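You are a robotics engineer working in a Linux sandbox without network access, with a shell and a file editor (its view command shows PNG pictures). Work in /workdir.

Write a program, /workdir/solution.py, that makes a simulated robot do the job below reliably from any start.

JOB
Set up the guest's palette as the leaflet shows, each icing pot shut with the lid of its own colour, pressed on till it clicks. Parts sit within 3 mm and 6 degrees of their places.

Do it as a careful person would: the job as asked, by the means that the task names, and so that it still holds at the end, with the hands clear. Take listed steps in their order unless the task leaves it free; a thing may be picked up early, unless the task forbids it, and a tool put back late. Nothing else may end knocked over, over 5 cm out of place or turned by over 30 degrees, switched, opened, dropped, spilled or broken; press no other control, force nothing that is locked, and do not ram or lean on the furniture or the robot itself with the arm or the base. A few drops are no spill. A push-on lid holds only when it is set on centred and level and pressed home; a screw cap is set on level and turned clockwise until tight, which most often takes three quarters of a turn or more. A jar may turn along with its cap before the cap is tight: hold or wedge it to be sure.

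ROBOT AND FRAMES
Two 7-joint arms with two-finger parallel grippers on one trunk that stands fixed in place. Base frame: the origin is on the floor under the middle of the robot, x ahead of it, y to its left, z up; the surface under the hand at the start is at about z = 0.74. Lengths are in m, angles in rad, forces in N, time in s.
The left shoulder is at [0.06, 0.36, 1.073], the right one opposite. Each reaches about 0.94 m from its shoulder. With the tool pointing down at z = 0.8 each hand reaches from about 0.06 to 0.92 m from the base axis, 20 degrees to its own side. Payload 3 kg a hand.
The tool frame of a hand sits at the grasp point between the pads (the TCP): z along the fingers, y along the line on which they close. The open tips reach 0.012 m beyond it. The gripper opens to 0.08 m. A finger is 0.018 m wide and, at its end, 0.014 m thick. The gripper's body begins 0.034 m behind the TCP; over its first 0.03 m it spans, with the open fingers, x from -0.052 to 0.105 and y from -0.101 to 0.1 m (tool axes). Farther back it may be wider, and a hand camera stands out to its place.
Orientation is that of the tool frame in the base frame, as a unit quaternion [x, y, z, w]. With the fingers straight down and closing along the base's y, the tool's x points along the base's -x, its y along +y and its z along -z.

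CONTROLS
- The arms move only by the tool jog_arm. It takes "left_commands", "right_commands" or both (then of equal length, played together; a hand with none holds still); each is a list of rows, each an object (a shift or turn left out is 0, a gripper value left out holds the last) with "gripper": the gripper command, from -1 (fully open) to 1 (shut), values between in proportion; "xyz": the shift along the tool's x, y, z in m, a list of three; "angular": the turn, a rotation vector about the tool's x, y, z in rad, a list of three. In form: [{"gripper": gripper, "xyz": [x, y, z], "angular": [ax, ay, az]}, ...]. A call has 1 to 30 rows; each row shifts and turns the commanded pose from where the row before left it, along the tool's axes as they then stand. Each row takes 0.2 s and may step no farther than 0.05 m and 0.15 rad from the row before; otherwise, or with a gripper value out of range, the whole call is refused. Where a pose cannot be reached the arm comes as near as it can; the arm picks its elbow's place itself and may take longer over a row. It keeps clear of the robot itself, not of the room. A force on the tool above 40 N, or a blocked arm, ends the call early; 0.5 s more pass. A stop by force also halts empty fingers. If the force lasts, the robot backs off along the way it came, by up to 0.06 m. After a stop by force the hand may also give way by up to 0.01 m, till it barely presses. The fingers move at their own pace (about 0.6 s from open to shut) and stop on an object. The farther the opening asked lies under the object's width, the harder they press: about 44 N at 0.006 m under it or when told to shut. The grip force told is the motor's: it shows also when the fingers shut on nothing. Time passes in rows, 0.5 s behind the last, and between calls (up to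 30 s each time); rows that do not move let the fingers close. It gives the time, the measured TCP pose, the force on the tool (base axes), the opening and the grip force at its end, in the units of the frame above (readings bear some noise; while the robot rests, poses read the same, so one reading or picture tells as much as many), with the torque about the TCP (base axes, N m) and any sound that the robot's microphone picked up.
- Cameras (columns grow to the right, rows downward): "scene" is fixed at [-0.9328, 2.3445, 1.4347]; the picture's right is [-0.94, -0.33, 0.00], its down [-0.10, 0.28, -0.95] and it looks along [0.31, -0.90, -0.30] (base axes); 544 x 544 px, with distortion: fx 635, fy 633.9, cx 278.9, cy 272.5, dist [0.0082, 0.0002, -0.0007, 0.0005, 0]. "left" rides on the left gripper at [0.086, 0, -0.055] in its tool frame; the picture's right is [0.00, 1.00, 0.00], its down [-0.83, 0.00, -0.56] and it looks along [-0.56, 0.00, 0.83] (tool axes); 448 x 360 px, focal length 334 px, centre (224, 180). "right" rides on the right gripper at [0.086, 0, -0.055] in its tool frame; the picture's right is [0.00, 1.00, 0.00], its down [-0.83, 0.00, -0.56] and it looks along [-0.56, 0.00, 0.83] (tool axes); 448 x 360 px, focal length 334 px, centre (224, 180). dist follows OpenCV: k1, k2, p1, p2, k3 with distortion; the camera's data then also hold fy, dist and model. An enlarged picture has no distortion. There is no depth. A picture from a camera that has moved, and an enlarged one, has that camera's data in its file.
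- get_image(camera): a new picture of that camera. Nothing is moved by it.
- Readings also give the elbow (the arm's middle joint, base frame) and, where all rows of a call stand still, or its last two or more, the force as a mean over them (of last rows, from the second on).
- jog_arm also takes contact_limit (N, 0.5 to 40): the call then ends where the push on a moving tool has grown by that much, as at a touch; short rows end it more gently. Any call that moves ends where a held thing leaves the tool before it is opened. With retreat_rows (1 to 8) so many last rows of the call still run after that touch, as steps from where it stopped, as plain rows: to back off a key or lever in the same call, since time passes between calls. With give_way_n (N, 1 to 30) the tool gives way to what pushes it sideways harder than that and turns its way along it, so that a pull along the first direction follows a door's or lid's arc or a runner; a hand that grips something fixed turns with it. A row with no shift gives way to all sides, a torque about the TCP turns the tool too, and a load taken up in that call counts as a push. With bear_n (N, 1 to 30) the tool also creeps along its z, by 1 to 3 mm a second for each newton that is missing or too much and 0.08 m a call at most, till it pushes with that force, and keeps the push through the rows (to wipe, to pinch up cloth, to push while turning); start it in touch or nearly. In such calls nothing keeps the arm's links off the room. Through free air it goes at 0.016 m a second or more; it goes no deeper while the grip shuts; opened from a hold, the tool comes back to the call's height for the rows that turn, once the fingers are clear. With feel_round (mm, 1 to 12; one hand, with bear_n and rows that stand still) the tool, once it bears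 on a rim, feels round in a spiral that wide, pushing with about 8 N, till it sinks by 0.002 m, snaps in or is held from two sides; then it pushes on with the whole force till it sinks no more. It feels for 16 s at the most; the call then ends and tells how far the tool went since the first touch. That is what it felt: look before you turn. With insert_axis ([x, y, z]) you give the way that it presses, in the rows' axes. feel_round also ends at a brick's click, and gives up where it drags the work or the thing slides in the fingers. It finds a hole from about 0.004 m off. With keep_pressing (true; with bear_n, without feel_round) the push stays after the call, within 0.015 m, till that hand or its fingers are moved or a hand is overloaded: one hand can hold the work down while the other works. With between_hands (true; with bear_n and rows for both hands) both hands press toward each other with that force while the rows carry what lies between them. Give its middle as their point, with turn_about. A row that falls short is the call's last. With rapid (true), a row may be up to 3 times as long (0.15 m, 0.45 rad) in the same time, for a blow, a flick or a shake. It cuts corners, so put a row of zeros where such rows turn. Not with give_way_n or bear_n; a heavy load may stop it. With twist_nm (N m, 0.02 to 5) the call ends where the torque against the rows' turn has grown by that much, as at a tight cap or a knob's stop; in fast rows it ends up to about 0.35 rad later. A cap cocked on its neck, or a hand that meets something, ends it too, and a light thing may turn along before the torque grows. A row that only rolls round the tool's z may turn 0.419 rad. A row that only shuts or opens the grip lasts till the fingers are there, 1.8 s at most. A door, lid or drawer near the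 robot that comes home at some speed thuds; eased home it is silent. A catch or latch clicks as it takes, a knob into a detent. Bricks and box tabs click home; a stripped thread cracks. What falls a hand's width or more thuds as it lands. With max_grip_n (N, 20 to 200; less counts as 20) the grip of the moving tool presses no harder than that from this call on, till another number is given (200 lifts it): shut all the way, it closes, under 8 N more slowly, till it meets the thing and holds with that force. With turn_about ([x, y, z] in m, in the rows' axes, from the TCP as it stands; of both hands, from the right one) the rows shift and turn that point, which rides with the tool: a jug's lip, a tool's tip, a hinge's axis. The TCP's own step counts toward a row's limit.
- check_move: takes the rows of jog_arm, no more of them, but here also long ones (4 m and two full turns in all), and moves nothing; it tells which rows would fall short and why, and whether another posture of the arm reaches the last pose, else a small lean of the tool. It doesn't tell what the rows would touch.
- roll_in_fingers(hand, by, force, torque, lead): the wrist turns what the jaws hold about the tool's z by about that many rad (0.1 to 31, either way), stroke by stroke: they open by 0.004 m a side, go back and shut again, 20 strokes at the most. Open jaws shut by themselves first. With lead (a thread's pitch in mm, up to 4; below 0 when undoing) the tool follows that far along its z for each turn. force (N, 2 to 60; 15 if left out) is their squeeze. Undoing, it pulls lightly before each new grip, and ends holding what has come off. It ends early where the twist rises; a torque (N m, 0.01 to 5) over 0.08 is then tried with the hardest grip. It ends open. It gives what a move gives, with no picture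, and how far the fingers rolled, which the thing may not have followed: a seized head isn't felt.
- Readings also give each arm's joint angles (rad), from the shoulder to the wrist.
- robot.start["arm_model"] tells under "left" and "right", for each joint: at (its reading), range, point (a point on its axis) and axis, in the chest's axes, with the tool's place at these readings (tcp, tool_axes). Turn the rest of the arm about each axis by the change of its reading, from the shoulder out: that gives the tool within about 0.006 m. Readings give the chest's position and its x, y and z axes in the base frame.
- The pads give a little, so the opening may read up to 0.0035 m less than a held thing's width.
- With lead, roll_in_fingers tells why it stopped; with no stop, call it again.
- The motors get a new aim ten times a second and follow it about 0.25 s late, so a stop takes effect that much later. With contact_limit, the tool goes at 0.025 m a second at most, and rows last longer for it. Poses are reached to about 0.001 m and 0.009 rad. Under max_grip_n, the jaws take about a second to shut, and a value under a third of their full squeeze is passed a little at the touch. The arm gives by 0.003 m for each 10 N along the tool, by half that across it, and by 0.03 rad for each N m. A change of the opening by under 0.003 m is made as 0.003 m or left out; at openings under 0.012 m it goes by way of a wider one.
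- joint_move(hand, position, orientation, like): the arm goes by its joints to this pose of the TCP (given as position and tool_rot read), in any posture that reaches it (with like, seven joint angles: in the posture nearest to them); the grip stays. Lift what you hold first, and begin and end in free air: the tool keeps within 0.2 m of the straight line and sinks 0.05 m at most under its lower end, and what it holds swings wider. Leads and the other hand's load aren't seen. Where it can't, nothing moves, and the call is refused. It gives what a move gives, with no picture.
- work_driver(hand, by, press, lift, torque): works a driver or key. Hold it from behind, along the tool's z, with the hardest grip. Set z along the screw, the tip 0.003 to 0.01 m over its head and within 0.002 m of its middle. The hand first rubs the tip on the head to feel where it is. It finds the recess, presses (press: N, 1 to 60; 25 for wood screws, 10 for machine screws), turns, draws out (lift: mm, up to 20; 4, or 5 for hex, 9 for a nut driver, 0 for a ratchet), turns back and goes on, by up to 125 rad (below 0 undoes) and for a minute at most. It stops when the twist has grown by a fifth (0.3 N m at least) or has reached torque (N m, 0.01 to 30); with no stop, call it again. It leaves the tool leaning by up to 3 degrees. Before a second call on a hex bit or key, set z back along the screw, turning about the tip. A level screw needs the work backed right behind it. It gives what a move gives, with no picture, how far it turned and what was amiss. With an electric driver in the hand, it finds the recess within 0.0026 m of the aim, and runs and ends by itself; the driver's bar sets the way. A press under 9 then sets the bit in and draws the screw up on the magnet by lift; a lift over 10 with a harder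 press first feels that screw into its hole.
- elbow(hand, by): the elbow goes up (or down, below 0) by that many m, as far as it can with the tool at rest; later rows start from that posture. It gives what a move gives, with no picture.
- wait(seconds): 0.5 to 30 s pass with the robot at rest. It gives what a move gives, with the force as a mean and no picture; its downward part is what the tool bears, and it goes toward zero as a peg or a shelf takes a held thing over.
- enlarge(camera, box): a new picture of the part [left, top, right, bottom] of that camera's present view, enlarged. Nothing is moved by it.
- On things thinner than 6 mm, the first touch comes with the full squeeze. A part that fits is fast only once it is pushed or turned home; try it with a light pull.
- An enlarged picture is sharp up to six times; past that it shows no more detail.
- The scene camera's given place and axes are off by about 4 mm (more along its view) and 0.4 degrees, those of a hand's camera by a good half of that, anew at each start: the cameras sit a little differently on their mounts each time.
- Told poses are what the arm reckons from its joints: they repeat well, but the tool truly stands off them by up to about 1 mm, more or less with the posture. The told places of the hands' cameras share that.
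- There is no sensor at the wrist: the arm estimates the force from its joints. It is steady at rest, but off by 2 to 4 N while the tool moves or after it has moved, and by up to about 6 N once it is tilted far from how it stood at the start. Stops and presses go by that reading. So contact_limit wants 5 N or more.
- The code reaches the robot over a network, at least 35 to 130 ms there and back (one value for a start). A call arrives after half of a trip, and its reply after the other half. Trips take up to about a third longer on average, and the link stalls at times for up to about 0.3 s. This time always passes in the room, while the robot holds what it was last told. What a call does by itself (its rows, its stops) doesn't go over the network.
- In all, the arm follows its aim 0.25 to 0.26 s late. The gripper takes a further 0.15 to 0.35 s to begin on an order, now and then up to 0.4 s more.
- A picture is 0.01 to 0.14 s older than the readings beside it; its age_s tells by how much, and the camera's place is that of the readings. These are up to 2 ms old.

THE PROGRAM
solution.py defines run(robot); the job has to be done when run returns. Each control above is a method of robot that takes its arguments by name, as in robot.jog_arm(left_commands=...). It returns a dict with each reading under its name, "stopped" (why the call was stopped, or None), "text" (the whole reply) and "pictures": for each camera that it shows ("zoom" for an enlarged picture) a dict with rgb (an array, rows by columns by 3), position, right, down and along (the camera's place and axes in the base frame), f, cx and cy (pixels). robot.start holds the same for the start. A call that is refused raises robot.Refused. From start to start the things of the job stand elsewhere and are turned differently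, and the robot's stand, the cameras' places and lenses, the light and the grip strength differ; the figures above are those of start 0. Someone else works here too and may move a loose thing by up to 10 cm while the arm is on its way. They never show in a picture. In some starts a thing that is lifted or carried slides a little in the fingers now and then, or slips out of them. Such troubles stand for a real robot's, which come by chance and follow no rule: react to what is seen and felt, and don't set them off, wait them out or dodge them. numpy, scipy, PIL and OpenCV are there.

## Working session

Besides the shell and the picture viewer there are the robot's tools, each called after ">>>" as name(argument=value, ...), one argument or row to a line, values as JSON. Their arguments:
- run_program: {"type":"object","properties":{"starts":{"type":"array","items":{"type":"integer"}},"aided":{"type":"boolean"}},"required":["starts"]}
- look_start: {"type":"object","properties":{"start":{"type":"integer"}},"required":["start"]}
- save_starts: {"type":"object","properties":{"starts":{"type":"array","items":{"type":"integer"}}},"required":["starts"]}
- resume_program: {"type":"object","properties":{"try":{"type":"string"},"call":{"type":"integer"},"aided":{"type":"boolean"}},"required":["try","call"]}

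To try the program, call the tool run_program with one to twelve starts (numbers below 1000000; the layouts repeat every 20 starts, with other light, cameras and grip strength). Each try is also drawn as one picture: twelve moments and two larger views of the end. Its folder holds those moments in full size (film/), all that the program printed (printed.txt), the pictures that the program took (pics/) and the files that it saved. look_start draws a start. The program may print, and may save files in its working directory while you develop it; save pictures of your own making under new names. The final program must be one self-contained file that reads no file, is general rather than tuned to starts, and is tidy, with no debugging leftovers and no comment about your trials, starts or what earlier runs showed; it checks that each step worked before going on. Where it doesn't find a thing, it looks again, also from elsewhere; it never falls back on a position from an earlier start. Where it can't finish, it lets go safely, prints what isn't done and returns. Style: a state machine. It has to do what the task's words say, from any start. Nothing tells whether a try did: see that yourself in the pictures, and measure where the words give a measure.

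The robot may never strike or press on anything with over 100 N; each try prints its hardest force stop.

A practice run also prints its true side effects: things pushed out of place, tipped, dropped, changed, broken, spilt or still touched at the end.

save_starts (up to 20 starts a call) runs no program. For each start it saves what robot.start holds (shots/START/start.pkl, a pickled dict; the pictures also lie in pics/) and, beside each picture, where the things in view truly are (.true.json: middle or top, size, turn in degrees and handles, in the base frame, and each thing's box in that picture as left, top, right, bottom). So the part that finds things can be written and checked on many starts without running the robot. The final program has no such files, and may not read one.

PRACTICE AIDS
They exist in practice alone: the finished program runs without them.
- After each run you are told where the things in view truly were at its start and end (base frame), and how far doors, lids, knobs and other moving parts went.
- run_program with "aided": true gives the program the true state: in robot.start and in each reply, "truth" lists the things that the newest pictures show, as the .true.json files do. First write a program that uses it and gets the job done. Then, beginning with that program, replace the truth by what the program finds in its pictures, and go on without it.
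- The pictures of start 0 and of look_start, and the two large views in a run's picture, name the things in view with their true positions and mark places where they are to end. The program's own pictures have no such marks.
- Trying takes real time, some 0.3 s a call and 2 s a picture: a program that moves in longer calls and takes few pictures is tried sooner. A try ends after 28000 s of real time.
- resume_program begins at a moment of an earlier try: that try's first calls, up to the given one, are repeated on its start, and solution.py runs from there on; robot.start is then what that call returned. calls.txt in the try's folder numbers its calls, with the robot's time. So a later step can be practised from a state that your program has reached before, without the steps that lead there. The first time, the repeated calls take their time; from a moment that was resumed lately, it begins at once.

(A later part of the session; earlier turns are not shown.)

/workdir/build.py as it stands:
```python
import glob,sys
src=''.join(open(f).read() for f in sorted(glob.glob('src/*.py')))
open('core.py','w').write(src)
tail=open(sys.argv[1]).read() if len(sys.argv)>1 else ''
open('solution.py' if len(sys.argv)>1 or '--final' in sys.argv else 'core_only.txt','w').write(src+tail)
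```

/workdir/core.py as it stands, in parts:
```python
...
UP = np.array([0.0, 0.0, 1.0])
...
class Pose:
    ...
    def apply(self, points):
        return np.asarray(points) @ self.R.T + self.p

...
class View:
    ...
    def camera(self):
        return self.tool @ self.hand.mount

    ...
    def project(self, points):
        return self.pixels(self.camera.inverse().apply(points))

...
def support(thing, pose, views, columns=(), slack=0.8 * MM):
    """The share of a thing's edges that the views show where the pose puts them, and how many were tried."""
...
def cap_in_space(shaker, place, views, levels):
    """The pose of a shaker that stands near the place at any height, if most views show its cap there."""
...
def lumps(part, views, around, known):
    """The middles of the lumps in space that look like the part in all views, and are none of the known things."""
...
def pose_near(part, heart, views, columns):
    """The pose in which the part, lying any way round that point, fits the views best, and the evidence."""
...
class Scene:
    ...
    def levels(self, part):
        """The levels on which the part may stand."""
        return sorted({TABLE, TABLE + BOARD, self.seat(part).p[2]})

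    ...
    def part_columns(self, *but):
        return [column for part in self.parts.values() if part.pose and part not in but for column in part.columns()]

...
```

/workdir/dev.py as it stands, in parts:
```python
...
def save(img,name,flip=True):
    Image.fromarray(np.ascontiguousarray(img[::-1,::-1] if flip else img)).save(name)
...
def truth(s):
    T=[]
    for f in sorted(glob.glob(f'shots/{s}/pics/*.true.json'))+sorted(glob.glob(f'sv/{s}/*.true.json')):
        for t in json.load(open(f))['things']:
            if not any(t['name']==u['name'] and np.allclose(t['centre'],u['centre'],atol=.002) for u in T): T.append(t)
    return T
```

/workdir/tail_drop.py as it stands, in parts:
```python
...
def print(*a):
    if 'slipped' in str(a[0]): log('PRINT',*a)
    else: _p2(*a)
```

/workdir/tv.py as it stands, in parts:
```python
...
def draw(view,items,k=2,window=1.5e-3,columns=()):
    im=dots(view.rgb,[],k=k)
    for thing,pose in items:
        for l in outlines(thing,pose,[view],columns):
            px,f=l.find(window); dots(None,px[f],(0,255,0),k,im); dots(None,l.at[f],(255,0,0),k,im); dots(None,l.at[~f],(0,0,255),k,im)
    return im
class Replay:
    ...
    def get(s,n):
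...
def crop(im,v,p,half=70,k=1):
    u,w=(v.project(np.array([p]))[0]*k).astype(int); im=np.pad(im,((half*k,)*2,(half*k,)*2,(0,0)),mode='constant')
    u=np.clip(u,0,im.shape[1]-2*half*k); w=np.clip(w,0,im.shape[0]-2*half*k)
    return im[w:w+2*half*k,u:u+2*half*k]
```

```bash
cd /workdir && sed -n 290,545p src/g_job.py; cat tail.py tail_drop.py
```

```text
        if self.choose(part, passes + [(False, False)] * (part.kind == "brush") + [(False, True)]):
            return State.APPROACH
        print(f"No hand has a clear way to take the {part}.")
        for other in scene.loose_parts_near(part.pose.apply(UP * part.heart), 0.08):
            if other is not part and scene.stands(other) and self.choose(other, [(True, True)]):
                return State.APPROACH
        return State.SEARCH

    # ------------------------------------------------------------ taking it

    def approach(self):
        """Goes over the part and finds its exact place."""
        scene, part, plan, hand = self.scene, self.part, self.chosen, self.hand
        if not self.travel((plan.pick @ plan.grip.hold.inverse()).shifted(UP * self.HOVER), plan.grip.opening):
            hand.failures[part] += 1
            self.fly(hand, hand.rest)
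            return State.NEXT_PART
        if not plan.grip.usual:
            views, columns = [hand.look()], scene.part_columns(part)
            plan.pick = fit(part, plan.pick, views, (MM, MM, MM, 0.01, 0.01, 0), (3 * MM, *CLOSE_WINDOWS), columns)
            share, count = support(part, plan.pick, views, columns)
            return State.GRASP if share > 0.35 or count < 12 or self.visits[State.APPROACH, part] > 2 else State.SEARCH
        pose, _ = self.inspect(part.pose, 14 * MM)
        if not pose:
            return State.SEARCH
        if self.accept(pose):
            return State.NEXT_PART
        moved = length(pose.p - part.pose.p)
        part.pose = pose @ Pose(R=turn_z(part.pose.yaw - pose.yaw))
        plan.pick = Pose(upright(part, part.pose).p, plan.pick.R)
        return State.GRASP if moved < 5 * MM else State.NEXT_PART

    def is_still_there(self):
        """A last look at the standing part, from just above it. After several tries the fingers are left to tell."""
        part, place = self.part, self.part.pose.p
        pose, _ = check_standing(part, place[:2], place[2], [self.hand.look()], self.scene.occluders(part), 2 * MM)
        return pose and length(pose.p - place) < 4 * MM or self.visits[State.GRASP, part] > 2

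    def grasp(self):
        part, plan, hand, grip = self.part, self.chosen, self.hand, self.chosen.grip
        grasp = hand.aim_for(plan.pick @ grip.hold.inverse())
        above = min(plan.pick.apply(part.points())[:, 2].max() - grasp.p[2] + 20 * MM, self.HOVER)
        if hand.move(grasp.shifted(UP * self.HOVER), grasp.shifted(UP * above), step=0.03):
            if grip.usual and not self.is_still_there():
                return self.back_off(f"The {part} is no longer where it was.")
            hand.move(grasp, contact_limit=self.TOUCH)
        if length(hand.pose.p - grasp.p) > 3.5 * MM:
            hand.failures[part] += 1
            return self.back_off(f"The fingers didn't get round the {part}.")
        hand.set_opening(0.0, max_grip_n=part.squeeze)
        if not hand.holds(grip.width):
            edgewise = isinstance(part, FlatBrush) and grip.usual and hand.opening > grip.width
            hand.set_opening(grip.opening + 4 * MM)
            state = self.back_off(f"The {part} is not between the fingers as it should be.")
            if edgewise:
                part.pose = part.pose @ Pose(R=turn_z(np.pi / 3))
            return State.PLAN if edgewise else state
        part.pose = Pose((hand.pose.inverse() @ plan.pick).p * [1, 0, 1], grip.hold.R)
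        part.holder, part.taken, hand.load = hand, True, part
        self.fitted.discard(part)
        if part.kind != "brush":
            self.note_hold()
        hand.rise(36 * MM if part.kind == "brush" and grip.usual else 20 * MM, step=0.02)
        return State.CARRY

    def back_off(self, trouble):
        print(trouble)
        self.hand.rise(self.HOVER, step=0.02)
        return State.SEARCH

    def note_hold(self):
        """Measures how the part, not yet lifted, sits in the shut fingers, and keeps its looks."""
        part, columns, view = self.part, self.scene.occluders(self.part), self.hand.look()
        if self.chosen.grip.usual:
            part.pose = fit(part, part.pose, [view], (MM, 0.5 * MM, 0, 0, 0, 0), (3 * MM, *CLOSE_WINDOWS), columns)
        self.likeness = Likeness(part, view, columns)

    def track_load(self, view):
        """Finds how the part lies in the fingers by now; tells whether it has slid much."""
        part, before = self.part, self.part.pose
        part.pose = (part if part.kind == "brush" else self.likeness).hold_in(view)
        return length(part.pose.p - before.p) > 4 * MM or (before.inverse() @ part.pose).lean > 0.06

    def lost(self):
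        part, hand = self.part, self.hand
        part.pose, part.holder, hand.load, hand.slipped = Pose([*hand.pose.p[:2], TABLE]), None, None, False
        return self.back_off(f"The {part} has slipped out of the fingers.")

    # ------------------------------------------------------------ setting it in

    def goal(self):
        """Where the held part's foot is to go, and the height at which it first meets something there."""
        if self.chosen.aside:
            return self.chosen.place.p, self.chosen.place.p[2]
        return self.scene.seat(self.part).p, self.scene.seat_top(self.part)

    def tool_over(self, place, height):
        return Pose([*place[:2], height], self.chosen.place.R) @ self.part.pose.inverse()

    def height_left(self):
        return (self.hand.pose @ self.part.pose).p[2] - self.target[2]

    def carry(self):
        """Takes the part over its seat or, if it can't be set in as it is held, over a free spot."""
        scene, part, plan, hand = self.scene, self.part, self.chosen, self.hand
        if hand.is_empty():
            return State.LOST
        for plan.aside in (True,) if plan.aside else (False, True):
            places = places_for(scene, hand, part, plan.grip._replace(hold=part.pose), plan.aside)
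            if places:
                _, plan.place = min(places, key=lambda way: way[0] + 30 * length(way[1].p - plan.place.p)
                                    + 3 * length(turn_vector(way[1].R @ plan.place.R.T)))
                place, top = self.goal()
                over = self.tool_over(place, top + (30 if part.kind == "brush" else 40) * MM)
                return State.AIM if self.travel(over) else State.CARRY
        raise Stuck(f"There is no clear way to set the {part} down.")

    def follow_palette(self):
        """The palette isn't where it was: looks for it from higher up."""
        hand, views = self.hand, []
        for shift in ([0, 0, 0.08], [0, 0.06, 0.04], [0, -0.12, 0], [-0.08, 0.06, 0.06]):
            hand.move(hand.within_reach(hand.aim.shifted(shift)), step=0.03)
            views.append(hand.look())
            if hand.is_empty() or self.refind_palette(views):
                return State.CARRY
        raise Stuck("The palette is nowhere to be seen.")

    def aim(self):
        """Brings the part's foot just over its goal, judging both from the same picture."""
        scene, part, plan, hand = self.scene, self.part, self.chosen, self.hand
        view = hand.look()
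        if self.track_load(view):
            return State.CARRY
        if not self.track_palette(view) and plan.grip.usual and not plan.aside:
            return State.FOLLOW_PALETTE
        self.target, top = self.goal()
        if part.kind == "lid" and not plan.aside:
            pot = scene.parts["pot", part.colour]
            pose, _ = check_standing(pot, pot.pose.p[:2], pot.pose.p[2], [view], scene.occluders(pot), 2 * MM)
            if pose:
                self.target = self.target + pose.p - pot.pose.p
        probe = self.PROBES[self.misses[part] % len(self.PROBES)]
        self.target = self.target + turn_z(plan.place.yaw) @ [*probe, 0.0] * MM
        for clearance in (14 * MM,) if plan.aside else (6 * MM, 2.5 * MM):
            aim = hand.aim_for(self.tool_over(self.target, top + clearance))
            level = Pose([*aim.p[:2], max(aim.p[2], hand.aim.p[2])], aim.R)
            if not hand.move(level, aim, step=0.015, contact_limit=self.TOUCH):
                return State.MISSED
        return State.PRESS if part.kind == "lid" and not plan.aside else State.INSERT

    def insert(self):
        hand, plan = self.hand, self.chosen
        hand.rise(-self.height_left() - (3 if plan.aside else 0.3) * MM, step=0.0025, contact_limit=self.TOUCH)
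        depth = self.goal()[1] - self.target[2]
        if hand.is_empty() or self.height_left() > (12 * MM if plan.aside else 0.4 * depth):
            return State.MISSED
        if plan.grip.usual and not plan.aside:
            self.fitted.add(self.part)
        return State.RELEASE

    def press(self):
        """Eases the lid on in small steps, in which it centres the pot, and presses till it clicks."""
        part, hand = self.part, self.hand
        hand.heard, unloaded = "", hand.force[2]
        for _ in range(20):
            entering = self.height_left() > 4 * MM
            if hand.is_empty() or hand.force[2] - unloaded > (8 if entering else 30):
                break
            if self.height_left() < -5 * MM:
                print(f"The {part} meets no pot.")
                self.scene.set_seated(self.scene.parts["pot", part.colour], False)
                self.chosen.aside = True
                break
            hand.rise(-1.5 * MM if entering else -2.5 * MM)
            if "snap" in hand.heard or "click" in hand.heard:
                self.fitted.add(part)
                return State.RELEASE
        return State.MISSED

    def missed(self):
        """The part didn't go in: backs off for another aim or, after several, to take it anew."""
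        part, plan, hand = self.part, self.chosen, self.hand
        if hand.is_empty():
            return State.LOST
        early = (hand.pose @ part.pose).p[2] - self.goal()[1]
        if part.kind == "brush" and 2.5 * MM < early < 20 * MM:
            part.pose = part.pose @ Pose(-UP * early)
        self.misses[part] += 1
        plan.aside |= self.misses[part] >= 5 and part.kind != "brush"
        hand.move(hand.pose.shifted(UP * (15 * MM + max(0, -early))), step=0.01)
        return State.CARRY

    def release(self):
        part, plan, hand = self.part, self.chosen, self.hand
        hand.set_opening(release_for(part, plan.grip.width))
        part.pose, part.holder, hand.load = Pose([*self.target[:2], self.goal()[0][2]], plan.place.R), None, None
        hand.move(Pose([*hand.aim.p[:2], hand.pose.p[2] + self.HOVER], hand.aim.R), step=0.02)
        hand.slipped, self.misses[part] = False, 0
        if plan.aside:
            part.pose = Pose([*part.pose.apply(UP * part.heart * (part.pose.lean > 1))[:2], TABLE])
            return State.SEARCH if plan.place.lean > 1 else State.NEXT_PART
        if isinstance(part, FlatBrush) and not plan.grip.usual:
            part.pose = part.pose @ Pose(R=turn_z(np.pi / 2))       # it lay with its blade across the fingers
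            return State.PLAN
        return State.VERIFY

    def verify(self):
        pose, views = self.inspect(self.part.pose, 4 * MM)
        if self.track_palette(*views) and pose and self.accept(pose):
            return State.NEXT_PART
        print(f"The {self.part} is not seen in its place.")
        return State.SEARCH

    # ------------------------------------------------------------ ending

    def final_check(self):
        """Looks the palette over; a part that doesn't show in its seat is looked for anew."""
        scene = self.scene
        views = self.look_round(scene.palette.pose.p, 0.33)
        self.refind_palette(views)
        for part in scene.parts.values():
            seat = scene.seat(part).p
            if part.kind != "pot" and not self.visits[State.FINAL_CHECK, part]:
                if not check_standing(part, seat[:2], seat[2], views, scene.occluders(part), 2 * MM)[0]:
                    print(f"The {part} is no longer seen in its place.")
                    self.visits[State.FINAL_CHECK, part] += 1
                    scene.set_seated(part, False)
                    self.part = part
                    return State.SEARCH
        return State.WITHDRAW

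    def give_up(self):
        """Sets down what is held, gently, on a free spot if there is one."""
        hand = self.hand
        if hand.load and not hand.is_empty():
            part = hand.load
            for spot in free_spots(self.scene, part):
                over = Pose([*spot[:2], hand.aim.p[2]], hand.aim.R)
                if hand.reaches(over) and self.travel(over):
                    break
            lowest = (hand.pose @ part.pose).apply(part.points())[:, 2].min()
            hand.rise(TABLE - lowest - 2 * MM, step=0.005, contact_limit=self.TOUCH)
            hand.set_opening(release_for(part, hand.opening))
            hand.rise(self.HOVER, step=0.02)
        hand.load = None
        return State.WITHDRAW

    def withdraw(self):
        self.use(None)
        return State.END


def run(robot):
    Job(robot).run()


# ================= development tail =================
import time as _t, traceback as _tb, pickle as _pk
_LOG=open('log.txt','w'); _JL=open('joints.txt','w',buffering=1); _T0=_t.time()
def log(*a): _LOG.write(' '.join(str(x) for x in a)+'\n'); _LOG.flush()
_print=print
def print(*a):
    log('PRINT',*a)
    if 'is in place' not in str(a[0]): _print(*a)
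def mm(v): return np.round(np.array(v,float)*1000,1).tolist()
class Spy:
    def __init__(s,robot): s._r=robot; s.start=robot.start; s.Refused=robot.Refused; s.n=0; s.truth=robot.start.get('truth'); s.clock=0
    def __getattr__(s,name):
        def call(**kw):
            s.n+=1
            try: r=getattr(s._r,name)(**kw)
            except s.Refused as e: log('  REFUSED',s.n,name,str(e)[:200]); raise
            s.clock=r.get('clock',s.clock)
            if r.get('truth') and name=='get_image': s.truth=r['truth']
            if r.get('stopped'): log('  STOP',s.n,name,{k:v for k,v in kw.items() if 'commands' not in k},r['stopped'],[r.get(k+'_contact_force') for k in ('left','right') if k+'_commands' in kw])
            if name!='check_move' and 'out of reach' in r.get('text',''): log('  SHORT',s.n,[l for l in r['text'].split('\n') if 'out of reach' in l][0][:200])
            if name in('jog_arm','joint_move'):
                sd=kw.get('hand') or ('left' if 'left_commands' in kw else 'right'); _JL.write(f"{s.n} {name} {sd} {r[sd+'_position']} {r[sd+'_joint angles']}\n")
            if r.get('heard'): log('  HEARD',s.n,r['heard'])
            if name=='check_move' and 'every row is in reach' not in r['text']: log('  CHECK',r['text'][:300].replace('\n',' '))
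            return r
        return call
_J=None; _VIEWS={}
def _true(part,near):
    T=_J.robot.truth
    if not T: return None
    T=T['things'] if isinstance(T,dict) else T
    nm={'pot':'icing pot','lid':'pot lid','shaker':'sprinkle shaker','palette':'welled palette'}.get(part.kind) or ('flat brush' if part.colour=='red' else 'round brush')
    c=[t for t in T if t['name']==nm]
    return min(c,key=lambda t:length(np.array(t['centre'])-near)) if c else None
def _cmp(part,pose):
    c=pose.apply(UP*(part.height/2 if part.kind!='palette' else .017)); t=_true(part,c)
    return '' if t is None else f"err {mm(c-t['centre'])} tilt {np.degrees(pose.lean):.1f}/{t['tilt']}"
def _wrap_state(name):
    f=getattr(Job,name)
    def g(self):
        log(f"[{self.robot.n} {self.robot.clock:.0f}s {_t.time()-_T0:.0f}r] {name} {self.part} {self.hand.side if self.hand else ''}")
        r=f(self)
        if name=='plan' and r is State.APPROACH:
            p=self.chosen; log(f"  plan {p.hand.side} cost {p.cost:.2f} tilt {np.degrees(tilt_of(p.grip.hold)):.0f} yaw {np.degrees(p.pick.yaw):.0f} {np.degrees(p.place.yaw):.0f} lean {np.degrees(p.pick.lean):.0f} {np.degrees(p.place.lean):.0f} at {mm(self.part.pose.p)} aside {p.aside and mm(p.place.p)} grip {mm(p.grip.hold.inverse().p)} open {p.grip.opening-p.grip.width:.3f}")
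        if name=='search' and self.part.pose: log('  found',mm(self.part.pose.p),_cmp(self.part,self.part.pose))
        if name=='approach' and r is State.GRASP: log('  seen',_cmp(self.part,self.chosen.pick))
        if name=='survey':
            log('  mounts',[(mm(h.told_mount.p),mm(h.mount.p),mm(turn_vector(h.mount.R@h.told_mount.R.T))) for h in self.hands],'pal',mm(self.scene.palette.pose.p),round(np.degrees(self.scene.palette.pose.yaw),2),'missing',[str(p) for p in self.scene.parts.values() if not p.pose])
            np.save('clutter.npy',self.scene.clutter.data)
            _pk.dump(dict(pal=(self.scene.palette.pose.p,self.scene.palette.pose.R),parts={k:p.pose and (p.pose.p,p.pose.R) for k,p in self.scene.parts.items()}),open('scene.pkl','wb'))
        if name in('insert','press'): log('  left',mm(self.height_left()) if self.part.holder else '','F',self.hand.force.tolist(),'w',self.hand.opening)
        return r
    setattr(Job,name,g)
for _s in State:
    if _s is not State.END: _wrap_state(_s.name.lower())
_look=Hand.look
def _look2(self):
    v=_look(self); v.n=_J.robot.n
    P=lambda p:p and (p.p,p.R)
    _VIEWS[v.n]=dict(side=self.side,opening=self.opening,told=P(self.told_mount),mount=P(self.mount),pose=P(self.pose),aim=P(self.aim),truth=_J.robot.truth,part=_J.part and (_J.part.kind,_J.part.colour),pal=P(_J.scene.palette.pose),
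        parts={k:(P(p.pose),p.holder and p.holder.side,p.seated) for k,p in _J.scene.parts.items()},block=_J.scene.block)
    return v
Hand.look=_look2
_tl=Job.track_load
def _tl2(self,view):
    p=self.part; b=p.pose; ok=_tl(self,view); D=b.inverse()@p.pose; d=D.apply(UP*p.grip_at)-UP*p.grip_at
    log(f"  load#{view.n} {'SLID' if ok else 'kept'} by {mm(d)} {np.degrees(turn_vector(D.R)[1]):.1f}deg kin {_cmp(p,view.tool@b)}",_cmp(p,view.tool@p.pose)); return ok
Job.track_load=_tl2
_fh=Job.note_hold
def _fh2(self):
    p=self.part; b=p.pose; _fh(self); r=p.pose
    D=b.inverse()@r; log(f"  hold#{self.robot.n} by {mm(D.p)} w {self.hand.opening} f {self.hand.squeeze}",_cmp(p,self.hand.pose@r))
Job.note_hold=_fh2
_tp=Job.track_palette
def _tp2(self,*views):
    view=views[0]
    P=self.scene.palette; a=self.scene.seat(self.part).p if self.part else P.pose.p; ok=_tp(self,*views); b=self.scene.seat(self.part).p if self.part else P.pose.p
    log(f"  pal#{view.n} {ok} seatmove {mm(b-a)[:2]} sup %.2f/%d"%support(P,P.pose,[view],self.scene.occluders(P)),_cmp(P,P.pose), 'miss %s'%mm((view.tool@self.part.pose).p-b) if self.part and self.part.holder else ''); return ok
Job.track_palette=_tp2
Job.MOST_VISITS=16
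def run(robot):
    global _J
    _J=Job(Spy(robot))
    try: _J.run()
    except Exception: log(_tb.format_exc()); _print(_tb.format_exc()[-600:])
    finally: _pk.dump(_VIEWS,open('views.pkl','wb')); log('end',_J.robot.n,_J.robot.clock,_t.time()-_T0)
_rise=Hand.rise
def _rise2(self,height,**kw):
    r=_rise(self,height,**kw)
    if self.load and self.load.kind=='lid' and -.003<height<0: _PR.append((round(_J.height_left()*1e3,1),float(self.force[2])))
    return r
Hand.rise=_rise2
_PR=[]; _press=Job.press
def _press2(self):
    _PR[:]=[(round(self.height_left()*1e3,1),float(self.hand.force[2]))]; r=_press(self); log('  prof',r.name,' '.join(f'{a}:{b:.0f}' for a,b in _PR)); return r
Job.press=_press2

_rng=None; _DROPPED=set(); _arm=[False]
P_DROP={'pot':.2,'lid':.25,'shaker':.5,'brush':.5}
_travel=Job.travel
def _travel2(self,pose,opening=None):
    global _rng
    if _rng is None: _rng=np.random.default_rng(int(abs(np.sum(self.robot.start['pictures']['left']['rgb'],dtype=np.int64))))
    p=self.hand.load
    if p and p not in _DROPPED:
        _DROPPED.add(p); _arm[0]=_rng.random()<P_DROP[p.kind]
    try: return _travel(self,pose,opening)
    finally: _arm[0]=False
Job.travel=_travel2
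_jog=Hand.jog
def _jog2(self,rows,**kw):
    if _arm[0]:
        _arm[0]=False; k=int(_rng.integers(max(len(rows)-2,1))); rows=[dict(r) for r in rows[:k+3]]
        rows[k]['gripper']=1-2*(self.opening+.005)/.08
        _jog(self,rows+[{}]*3); self.slipped=True; self.aim=self.pose; log('FORCED DROP',self.load,k,mm(self.pose.p)); return False
    return _jog(self,rows,**kw)
Hand.jog=_jog2
_p2=print
def print(*a):
    if 'slipped' in str(a[0]): log('PRINT',*a)
    else: _p2(*a)
```

```bash
cd /workdir && ls; ls tries | tail -12; cat lg.sh; cat tv.py; cat ed.py
```

```text
build.py
core.py
core_only.txt
dev.py
ed.py
geo.npy
geo.py
ident.pkl
joints.txt
lg.sh
lib0.py
log.txt
mk.sh
mont.py
o1.txt
o2.txt
ortho.npy
pics
prof.py
refine_pal.py
runs
shots
sm.py
solution.py
src
src_v1
src_v2
start0
sv
t1.py
t2.py
t3.py
t4.py
t_any.py
t_br.py
t_find.py
t_id.py
t_pl.py
t_pot.py
t_st.py
tail.py
tail_drop.py
tail_probe.py
tv.py
v
#!/bin/bash
# lg.sh run pattern [lines] : log from first match of the pattern
awk -v p="$2" -v n=${3:-40} 'f||$0~p{f=1; if(c++<n) print}' runs/$1/log.txt | sed 's/, /,/g' | cut -c1-190
import subprocess; subprocess.run(['python','build.py'])
from dev import *
import core as C
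from core import *
np.set_printoptions(precision=2,suppress=True,linewidth=170)
NOM=Pose([0.086,0,-0.055],Rotation.from_matrix(np.array([[0,1,0],[-0.8264,0,-0.5632],[-0.5632,0,0.8264]]).T).as_matrix())
class H:
    def __init__(s,side,start=None):
        s.side=side; s.opening=.08; s.told_mount=NOM
        if start is not None:
            t=Pose(start[side+'_position'],Rotation.from_quat(start[side+'_tool_rot']).as_matrix())
            s.told_mount=t.inverse()@camera_pose(start['pictures'][side])
        s.mount=s.told_mount
import pickle,os
def hands(s):
    st=pickle.load(open(f'shots/{s%20}/start.pkl','rb'))
    return {k:H(k,st) for k in ('left','right')}
def survey(s):
    h=hands(s); return h,[View(load(f),h['left' if 'left' in f else 'right']) for f in sorted(glob.glob(f'sv/{s}/*.png'))[3:]]
def draw(view,items,k=2,window=1.5e-3,columns=()):
    im=dots(view.rgb,[],k=k)
    for thing,pose in items:
        for l in outlines(thing,pose,[view],columns):
            px,f=l.find(window); dots(None,px[f],(0,255,0),k,im); dots(None,l.at[f],(255,0,0),k,im); dots(None,l.at[~f],(0,0,255),k,im)
    return im
class Replay:
    def __init__(s,run):
        s.dir=glob.glob(f'runs/{run}*')[0]; s.V=pickle.load(open(s.dir+'/views.pkl','rb')); s.F=dict(zip(s.V,sorted((f for f in glob.glob(s.dir+'/pics/*.png') if not f.split('/')[-1].startswith('000_') and 'zoom' not in f),key=lambda f:int(f.split('/')[-1].split('_')[0]))))
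    def get(s,n):
        d=s.V[n]; h=H(d['side']); h.told_mount=Pose(*d['told']); h.mount=Pose(*d['mount']); h.opening=d['opening']; h.pose=Pose(*d['pose'])
        f=s.F[n]; v=View(load(f),h); v.n=n; v.truth=d['truth']
        sc=Scene()
        if d['pal']: sc.set_palette(Pose(*d['pal']))
        sc.block=d['block']
        if os.path.exists(s.dir+'/clutter.npy'): sc.clutter=cKDTree(np.load(s.dir+'/clutter.npy'))
        for k,(p,holder,seated) in d['parts'].items():
            q=sc.parts[k]; q.pose=p and Pose(*p); q.holder=h if holder else None; q.seated=seated
        sc.palette.filled={q.colour for q in sc.parts.values() if q.seated}
        return v,sc,d['part'] and sc.parts[d['part']]
def gray(m,k=2,scale=150): return cv2.resize(np.dstack([np.clip(m*scale,0,255).astype(np.uint8)]*3),None,fx=k,fy=k)
def drops(run):
    R=Replay(run); D=pickle.load(open(R.dir+'/drops.pkl','rb'))
    return R,[d for d in D if d['true']]
def crop(im,v,p,half=70,k=1):
    u,w=(v.project(np.array([p]))[0]*k).astype(int); im=np.pad(im,((half*k,)*2,(half*k,)*2,(0,0)),mode='constant')
    u=np.clip(u,0,im.shape[1]-2*half*k); w=np.clip(w,0,im.shape[0]-2*half*k)
    return im[w:w+2*half*k,u:u+2*half*k]
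def sub(f,a,b,n=1):
    s=open(f).read(); assert s.count(a)>=1,(f,a); open(f,'w').write(s.replace(a,b,n))
def between(f,a,b,new):
    s=open(f).read(); i=s.index(a); j=s.index(b,i) if b else len(s); open(f,'w').write(s[:i]+new+s[j:])
A,B,C,D,E,F,G=['src/'+n+'.py' for n in 'a_head b_vision c_find d_stereo e_scene f_hand g_job'.split()]ls: cannot access 'tries': No such file or directory
```

```bash
cd /workdir && ls runs | tail -8; cat sm.py; python sm.py 020 | cut -c1-170 | sed -n '/_29/,$p' | tail -50
```

```text
019_start8
019_start9
020_start24
020_start25
020_start26
020_start27
020_start28
020_start29
import sys,re,glob
for f in sorted(sum((glob.glob(f'runs/{a}*/log.txt') for a in sys.argv[1:]),[])):
    print('==',f[5:-8]); on=False; s=''; t0=0; nm=0
    for l in open(f).read().split('\n'):
        m=re.match(r'\[(\d+) (\d+)s',l)
        if m: n,t=m.groups(); t=int(t)
        if ('PRINT' in l and 'is in place' not in l and 'set up' not in l and not on): on=True; s=f'#{n} '; t0=t; nm=0
        if not on: continue
        if 'PRINT' in l:
            x=l[6:].replace('The ','').replace(' has slipped out of the fingers.',' SLIP').replace(' is not between the fingers as it should be.',' NOGRIP').replace(' is no longer where it was.',' GONE').replace('No hand has a clear way to take the','NOPLAN')
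            if 'is in place' in l: print(s[:520],f'=> OK {t-t0}s'); on=False
            elif x not in s[-60:]: s+=x+'; '
        elif l.startswith('  found'):
            m=re.search(r'found \[(\S+), (\S+), (\S+)\] (?:err (\[.*\]) tilt (\S+))?',l); e=m.group(4) and max(map(abs,eval(m.group(4)))); x=f"z{float(m.group(3))-740:.0f} e{e} t{m.group(5)}; "
            if 'NOPLAN' not in s[-30:]: s+=x
        elif l.startswith('  plan'):
            m=re.search(r'plan (\w)\w+ cost (\S+) tilt (\S+) .*lean (\S+) (\S+) .*aside (\S)',l); s+=f"P({m.group(1)} c{float(m.group(2)):.0f} rel{m.group(3)} {'seat' if m.group(6)=='F' else 'aside'+m.group(5)}) "
        elif '] missed' in l: s+='m '
        elif 'SLID' in l: s+='SLID '
        elif 'SHORT' in l or 'REFUSED' in l: s+=l.split()[0]+' '
    if on: print(s[:600],'=> END')
```

```bash
cd /workdir && python sm.py 020_start29 020_start28| cut -c1-400; grep -n "FORCED DROP black" -A60 runs/020_start29/log.txt | cut -c1-220 | head -90
```

```text
== 020_start28
#77 green pot SLIP; z4 e0.5 t0.0/0; P(r c3 rel0 seat)  => OK 67s
#125 pink pot SLIP; z0 e0.8 t0.0/0; P(r c3 rel0 seat)  => OK 55s
#171 yellow pot SLIP; z0 e0.9 t0.0/0; P(r c4 rel0 seat)  => OK 70s
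#219 teal pot SLIP; z0 e0.9 t0.0/0; P(r c3 rel0 seat)  => OK 53s
#265 orange pot SLIP; z0 e0.9 t0.0/0; P(r c3 rel0 seat)  => OK 54s
#311 purple pot SLIP; z0 e1.2 t0.0/0; P(r c3 rel0 seat) z0 e0.4 t0.0/0; P(r c3 rel0 seat)  => OK 104s
#437 purple lid SLIP; z2 e2.0 t11.7/180; P(r c5 rel10 aside0) P(r c1 rel0 seat) m m m m m P(r c0 rel0 seat) m m m m m P(r c1 rel0 seat) m Too many tries at CARRY for the purple lid.; Not done: purple lid, green lid, pink lid, yellow lid, white shaker, black shaker, red brush, blue brush.;  => END
== 020_start29
#178 teal lid SLIP; z13 e1.1 t20.4/24; P(r c8 rel20 aside0) P(r c0 rel0 seat)  => OK 85s
#288 green lid GONE; z0 e0.7 t0.0/0; P(r c0 rel0 seat) m  => OK 78s
#405 fingers didn't get round the white shaker.; z0 e0.8 t0.0/0; P(l c4 rel0 seat) white shaker SLIP; z0 e1.6 t0.0/0; P(r c0 rel0 seat)  => OK 119s
#482 black shaker SLIP; SHORT SHORT SHORT REFUSED SHORT REFUSED SHORT black shaker is nowhere to be seen.; Not done: black shaker, red brush, blue brush.;  => END
324:FORCED DROP black shaker 0 [330.2, -106.5, 880.5]
325-[482 673s 973r] carry black shaker right
326-[482 673s 973r] lost black shaker right
327-PRINT The black shaker has slipped out of the fingers.
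328-[483 675s 974r] search black shaker right
329-  pal#487 True seatmove [0.5, 0.6] sup 0.60/295 err [-0.7, -0.2, 0.0] tilt 0.0/0 
330-  pal#528 True seatmove [-0.1, -0.6] sup 0.53/313 err [-0.7, -0.8, 0.0] tilt 0.0/0 
331-  SHORT 540 left hand out of reach, approached as far as the arm can: row 10 (row 10: the arm would meet the other arm; short by 0.011 m and 0.0 rad)
332-  SHORT 541 left hand out of reach, approached as far as the arm can: row 5 (row 5: the arm would meet the other arm; short by 0.004 m and 0.0 rad)
333-  SHORT 545 left hand out of reach, approached as far as the arm can: row 6 (row 6: the arm would meet the other arm; short by 0.003 m and 0.087 rad)
334-  REFUSED 547 joint_move it found no way there; nothing moved
335-  SHORT 548 left hand out of reach, approached as far as the arm can: row 1 (row 1: the arm would meet the other arm; short by 0.003 m and 0.07 rad)
336-  pal#558 True seatmove [0.9, 0.9] sup 0.57/147 err [0.1, 0.0, 0.0] tilt 0.0/0 
337-  pal#576 True seatmove [-0.7, 0.6] sup 0.47/153 err [-0.6, 0.6, 0.0] tilt 0.0/0 
338-  pal#600 True seatmove [-0.5, -1.4] sup 0.63/238 err [-1.0, -0.8, 0.0] tilt 0.0/0 
339-  REFUSED 619 joint_move it found no way there; nothing moved
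340-  SHORT 620 left hand out of reach, approached as far as the arm can: row 13 (row 13: the arm would meet the other arm; short by 0.01 m and 0.017 rad)
341-  pal#621 True seatmove [0.7, 1.4] sup 0.59/293 err [-0.5, 0.5, 0.0] tilt 0.0/0 
342-  pal#636 True seatmove [0.6, -1.5] sup 0.90/21 err [0.1, -1.0, 0.0] tilt 0.0/0 
343-  pal#648 False seatmove [0.0, 0.0] sup 0.23/137 err [0.1, -1.0, 0.0] tilt 0.0/0 
344-  pal#661 False seatmove [0.0, 0.0] sup 0.00/0 err [0.1, -1.0, 0.0] tilt 0.0/0 
345-  pal#673 False seatmove [0.0, 0.0] sup 0.00/0 err [0.1, -1.0, 0.0] tilt 0.0/0 
346-PRINT The black shaker is nowhere to be seen.
347-[693 1185s 1601r] give_up black shaker right
348-[693 1185s 1601r] withdraw black shaker right
349-PRINT Not done: black shaker, red brush, blue brush.
350-end 695 1195.2 1607.818109035492
```

```bash
cd /workdir && cat > t_a.py <<'E'
from tv import *
R=Replay('020_start29')
ns=[n for n in R.V if n>482]
print(ns)
ims=[]
for n in ns[:12]:
    v,sc,p=R.get(n)
    im=np.ascontiguousarray(v.rgb.copy())
    u=v.project(np.array([[0.278,-0.113,0.755]]))[0]
    cv2.circle(im,tuple(int(x) for x in u),30,(255,0,0),1); cv2.putText(im,f'{n} {v.hand.side}',(5,20),0,.6,(255,0,0),2)
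    ims.append(im)
    print(n,v.camera.p,[ (t['centre'],t['tilt']) for t in (v.truth['things'] if isinstance(v.truth,dict) else v.truth) if 'shaker' in t['name']])
im=np.vstack([np.hstack(ims[i:i+3]) for i in range(0,12,3)])
from PIL import Image; Image.fromarray(im).save('v/a.png')
E
python t_a.py
```

```text
[487, 491, 495, 500, 502, 504, 509, 511, 513, 518, 520, 522, 528, 532, 536, 542, 544, 549, 551, 553, 555, 558, 561, 564, 566, 568, 570, 576, 580, 584, 586, 588, 590, 592, 594, 596, 600, 604, 608, 613, 615, 617, 621, 624, 627, 629, 631, 633, 636, 639, 642, 648, 652, 656, 661, 664, 667, 673, 677, 681, 683, 685, 687, 689, 691, 693]
487 [ 0.14 -0.08  1.14] [([0.278, -0.113, 0.755], 89), ([0.444, -0.177, 0.773], 0)]
491 [ 0.32 -0.3   1.14] [([0.278, -0.113, 0.755], 89), ([0.444, -0.177, 0.773], 0)]
495 [ 0.52 -0.09  1.14] [([0.278, -0.113, 0.755], 89), ([0.444, -0.177, 0.773], 0)]
500 [ 0.38 -0.17  0.99] [([0.278, -0.113, 0.755], 89), ([0.444, -0.177, 0.773], 0)]
502 [ 0.32 -0.01  0.99] [([0.278, -0.113, 0.755], 89), ([0.444, -0.177, 0.773], 0)]
504 [ 0.17 -0.09  0.99] [([0.278, -0.113, 0.755], 89), ([0.444, -0.177, 0.773], 0)]
509 [0.24 0.17 1.  ] [([0.278, -0.113, 0.755], 89), ([0.444, -0.177, 0.773], 0)]
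511 [0.21 0.01 1.  ] [([0.278, -0.113, 0.755], 89), ([0.444, -0.177, 0.773], 0)]
513 [0.05 0.05 1.  ] [([0.278, -0.113, 0.755], 89), ([0.444, -0.177, 0.773], 0)]
518 [0.67 0.1  0.99] [([0.278, -0.113, 0.755], 89), ([0.444, -0.177, 0.773], 0)]
520 [0.53 0.19 0.98] [([0.278, -0.113, 0.755], 89), ([0.444, -0.177, 0.773], 0)]
522 [0.46 0.04 0.99] [([0.278, -0.113, 0.755], 89), ([0.444, -0.177, 0.773], 0)]
```

View /workdir/v/a.png

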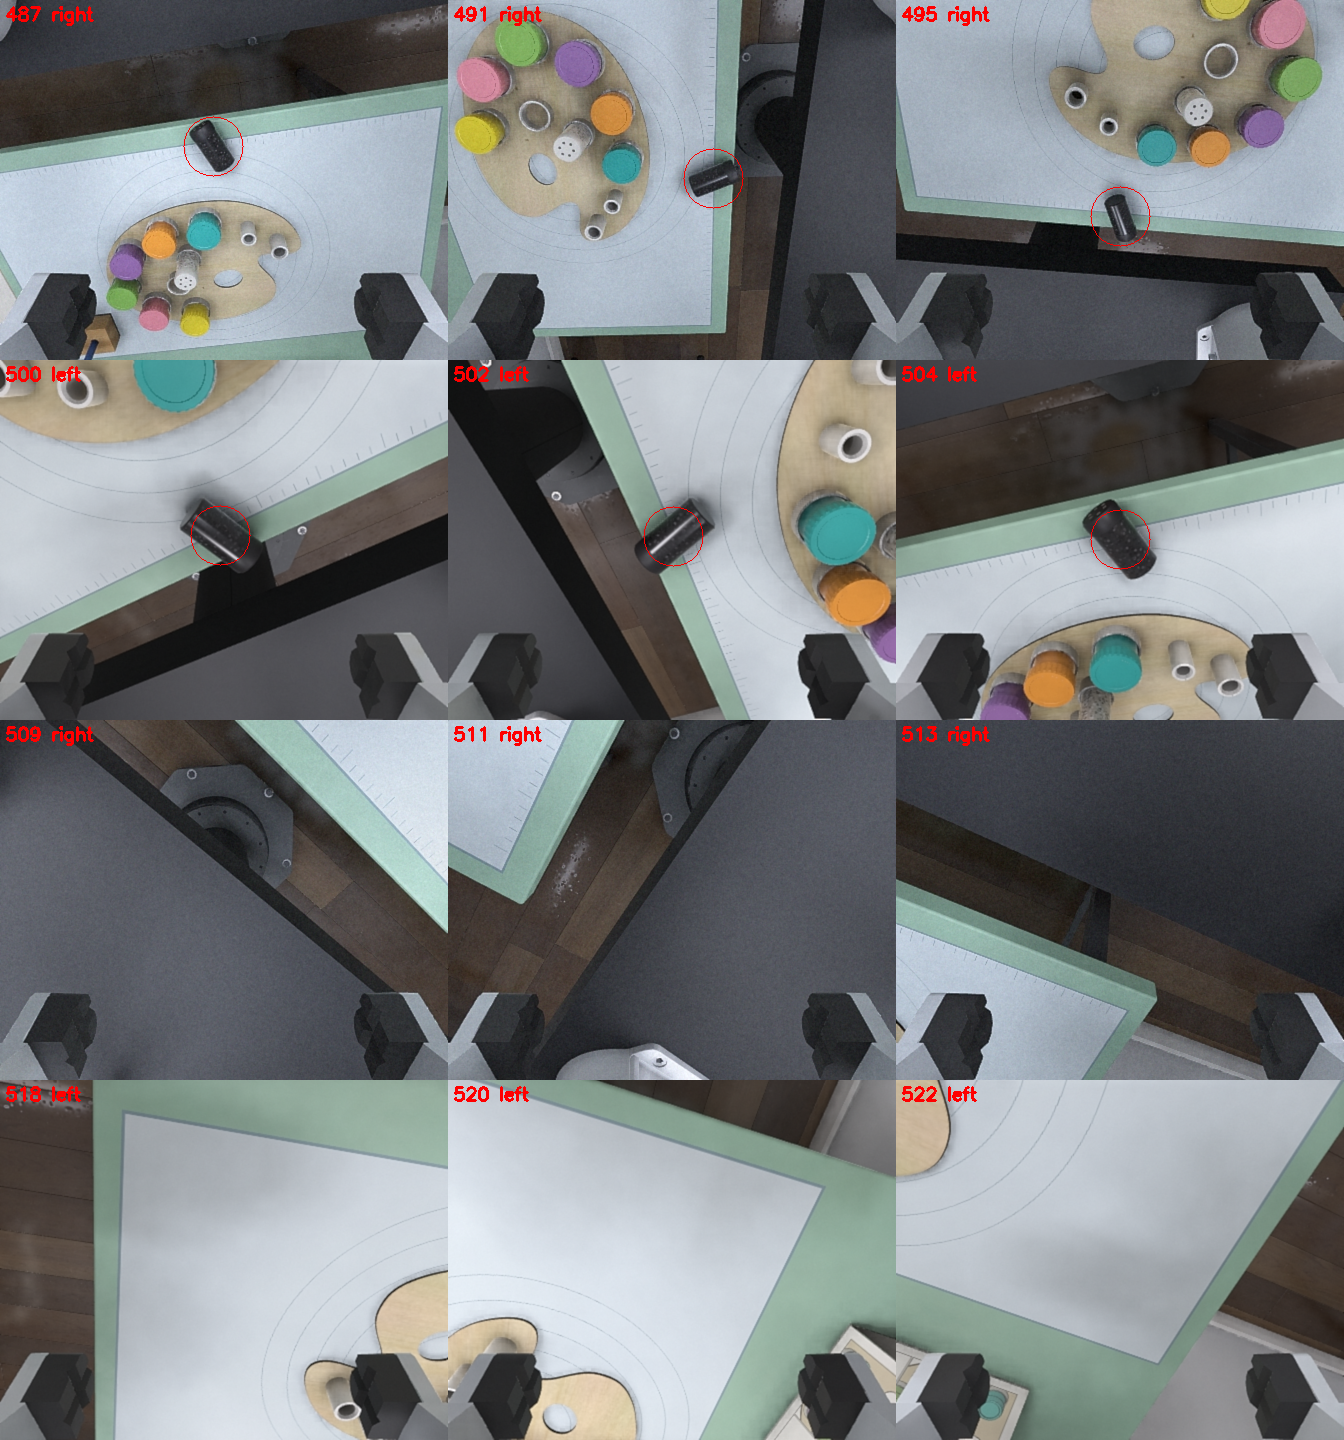

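```bash
cd /workdir && cat > t_a.py <<'E'
from tv import *
R=Replay('020_start29')
vs=[R.get(n) for n in (500,502,504)]; views=[v[0] for v in vs]; sc,p=vs[0][1:]
heart=p.pose.apply(UP*p.heart); print(heart*1000)
cols=sc.part_columns(p)
print('cap',cap_in_space(p,heart[:2],views,sc.levels(p)))
pose,w=pose_near(p,heart,views,cols); print(pose.apply(UP*p.heart)*1000,pose.R[:,2],w,[support(p,pose,[v],cols) for v in views])
ims=[crop(draw(v,[(p,pose)],k=3,window=.8e-3),v,heart,70,3) for v in views]
fv=[R.get(n)[0] for n in (487,491,495)]
print(lumps(p,fv,np.array([.33,-.106,.74]),cols))
for h in lumps(p,fv,np.array([.33,-.106,.74]),cols):
    q,w=pose_near(p,h,fv,cols); print(q.apply(UP*p.heart)*1000,q.R[:,2],w)
from PIL import Image; Image.fromarray(np.hstack(ims)).save('v/a.png')
E
python t_a.py
```

```text
[ 276.45 -113.75  756.05]
cap None
[ 277.69 -113.54  753.  ] [-0.88 -0.45 -0.16] 1.335600549875908 [(np.float64(0.581081081081081), 74), (np.float64(0.7162162162162162), 74), (np.float64(0.6216216216216216), 74)]
[array([ 0.18, -0.17,  0.76]), array([0.15, 0.09, 0.77]), array([ 0.28, -0.12,  0.76]), array([0.55, 0.07, 0.76])]
[ 188.92 -165.54  757.34] [ 0.04 -0.93  0.35] 0.37926636445460166
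[146.08  87.23 777.85] [-0.85  0.05 -0.53] 0.8710248047709745
[ 276.54 -114.29  756.2 ] [0.93 0.32 0.17] 2.4767822285111945
[560.46  86.93 751.16] [ 0.46  0.57 -0.68] 1.8929167448191955
```

View /workdir/v/a.png

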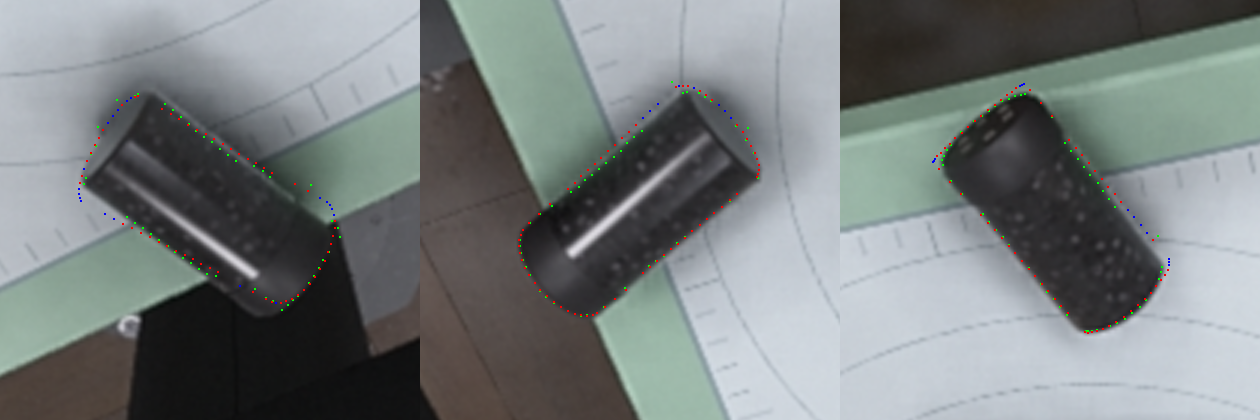

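```bash
cd /workdir && cat t_id.py; cat t_pl.py; cat dev.py | head -40
```

```text
from tv import *
import sys,time
out=[]
for run in ('017_start12','017_start13','017_start15','017_start16'):
    R,D=drops(run)
    for d in D:
        t=d['true']; c=np.array(t['centre'])
        W=[R.get(n) for n in d['near']]; sc,p=W[0][1:]; near=[w[0] for w in W]; sc.block=sc.block[:2]
        cols=sc.part_columns(p)
        L=lumps(p,near,c,cols); h=min(L,key=lambda h:length(h-c)) if L else c-UP*.02
        pose=identify(p,h,near,cols,sc.levels(p))
        out.append((run,d,pose and (pose.p,pose.R)))
pickle.dump(out,open('ident.pkl','wb'))
from tv import *
import sys,time
class Rb:
    def __init__(s,n): s.start=pickle.load(open(f'shots/{n}/start.pkl','rb'))
ims=[]
for i,(run,d,pose) in enumerate(pickle.load(open('ident.pkl','rb'))):
    if len(sys.argv)>1 and str(i) not in sys.argv[1:]: continue
    R=Replay(run); rb=Rb(int(run[-2:])); hs=[Hand(rb,'left'),Hand(rb,'right')]
    v,sc,p=R.get(d['near'][1]); sc.block=sc.block[:2]; p.pose=Pose(*pose); t0=time.time()
    s=f"{i} {run[-2:]} {p} z {d['true']['centre'][2]} {d['true']['tilt']}/{np.degrees(p.pose.lean):.0f}"
    for u,a in [(True,False),(True,True)]*int(sc.stands(p))+[(False,False)]*(p.kind=='brush')+[(False,True)]:
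        P=sorted([q for h in hs for q in plans_for(sc,h,p,u,a)],key=lambda q:q.cost)
        if P: s+=f' {u:d}{a:d}'; break
    if P: q=P[0]; s+=f" | {len(P)} {q.hand.side[0]} {q.cost:.1f} rel {np.degrees(tilt_of(q.grip.hold)):.0f} pick {180-np.degrees((q.pick@q.grip.hold.inverse()).lean):.0f} place {180-np.degrees((q.place@q.grip.hold.inverse()).lean):.0f} lean {np.degrees(q.place.lean):.0f} tcp {np.round(q.grip.hold.inverse().p*1e3)} m {(q.grip.opening-q.grip.width)*1e3:.0f}"
    else:
        s+=' NONE picks %s'%[sum(picks_for(sc,h,p,g) is not None for g in other_grips(p,True)) for h in hs]
        ims.append(crop(draw(v,[(p,p.pose)]),v,d['true']['centre'],90,2))
    print(s,f"{time.time()-t0:.0f}s",flush=True)
if ims: cv2.imwrite('v/a.png',np.vstack([np.hstack((ims+[0*ims[0]]*3)[i:i+3]) for i in range(0,len(ims),3)])[...,::-1])
import json, glob, numpy as np, cv2
from PIL import Image
def load(path):
    path=path.replace('.png','')
    d=json.load(open(path+'.json'))
    d={k:(np.array(v) if isinstance(v,list) else v) for k,v in d.items()}
    d['rgb']=np.array(Image.open(path+'.png').convert('RGB'))
    return d
def save(img,name,flip=True):
    Image.fromarray(np.ascontiguousarray(img[::-1,::-1] if flip else img)).save(name)
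def tile(ims,cols,flip=True):
    ims=[(i[::-1,::-1] if flip else i) for i in ims]
    h=max(i.shape[0] for i in ims); w=max(i.shape[1] for i in ims)
    M=np.zeros((h*((len(ims)+cols-1)//cols),w*cols,3),np.uint8)
    for k,i in enumerate(ims):
        if i.ndim==2: i=np.dstack([i]*3)
        M[(k//cols)*h:(k//cols)*h+i.shape[0],(k%cols)*w:(k%cols)*w+i.shape[1]]=i
    return M
def dots(rgb,uv,col=(255,0,0),k=2,img=None):
    if img is None: img=cv2.resize(rgb,None,fx=k,fy=k,interpolation=cv2.INTER_CUBIC)
    for u,v in uv:
        x,y=int(round((u+.5)*k-.5)),int(round((v+.5)*k-.5))
        if 0<=x<img.shape[1] and 0<=y<img.shape[0]: img[y,x]=col; img[max(y-1,0):y+1,max(x-1,0):x+1]=col
    return img
def truth(s):
    T=[]
    for f in sorted(glob.glob(f'shots/{s}/pics/*.true.json'))+sorted(glob.glob(f'sv/{s}/*.true.json')):
        for t in json.load(open(f))['things']:
            if not any(t['name']==u['name'] and np.allclose(t['centre'],u['centre'],atol=.002) for u in T): T.append(t)
    return T
```

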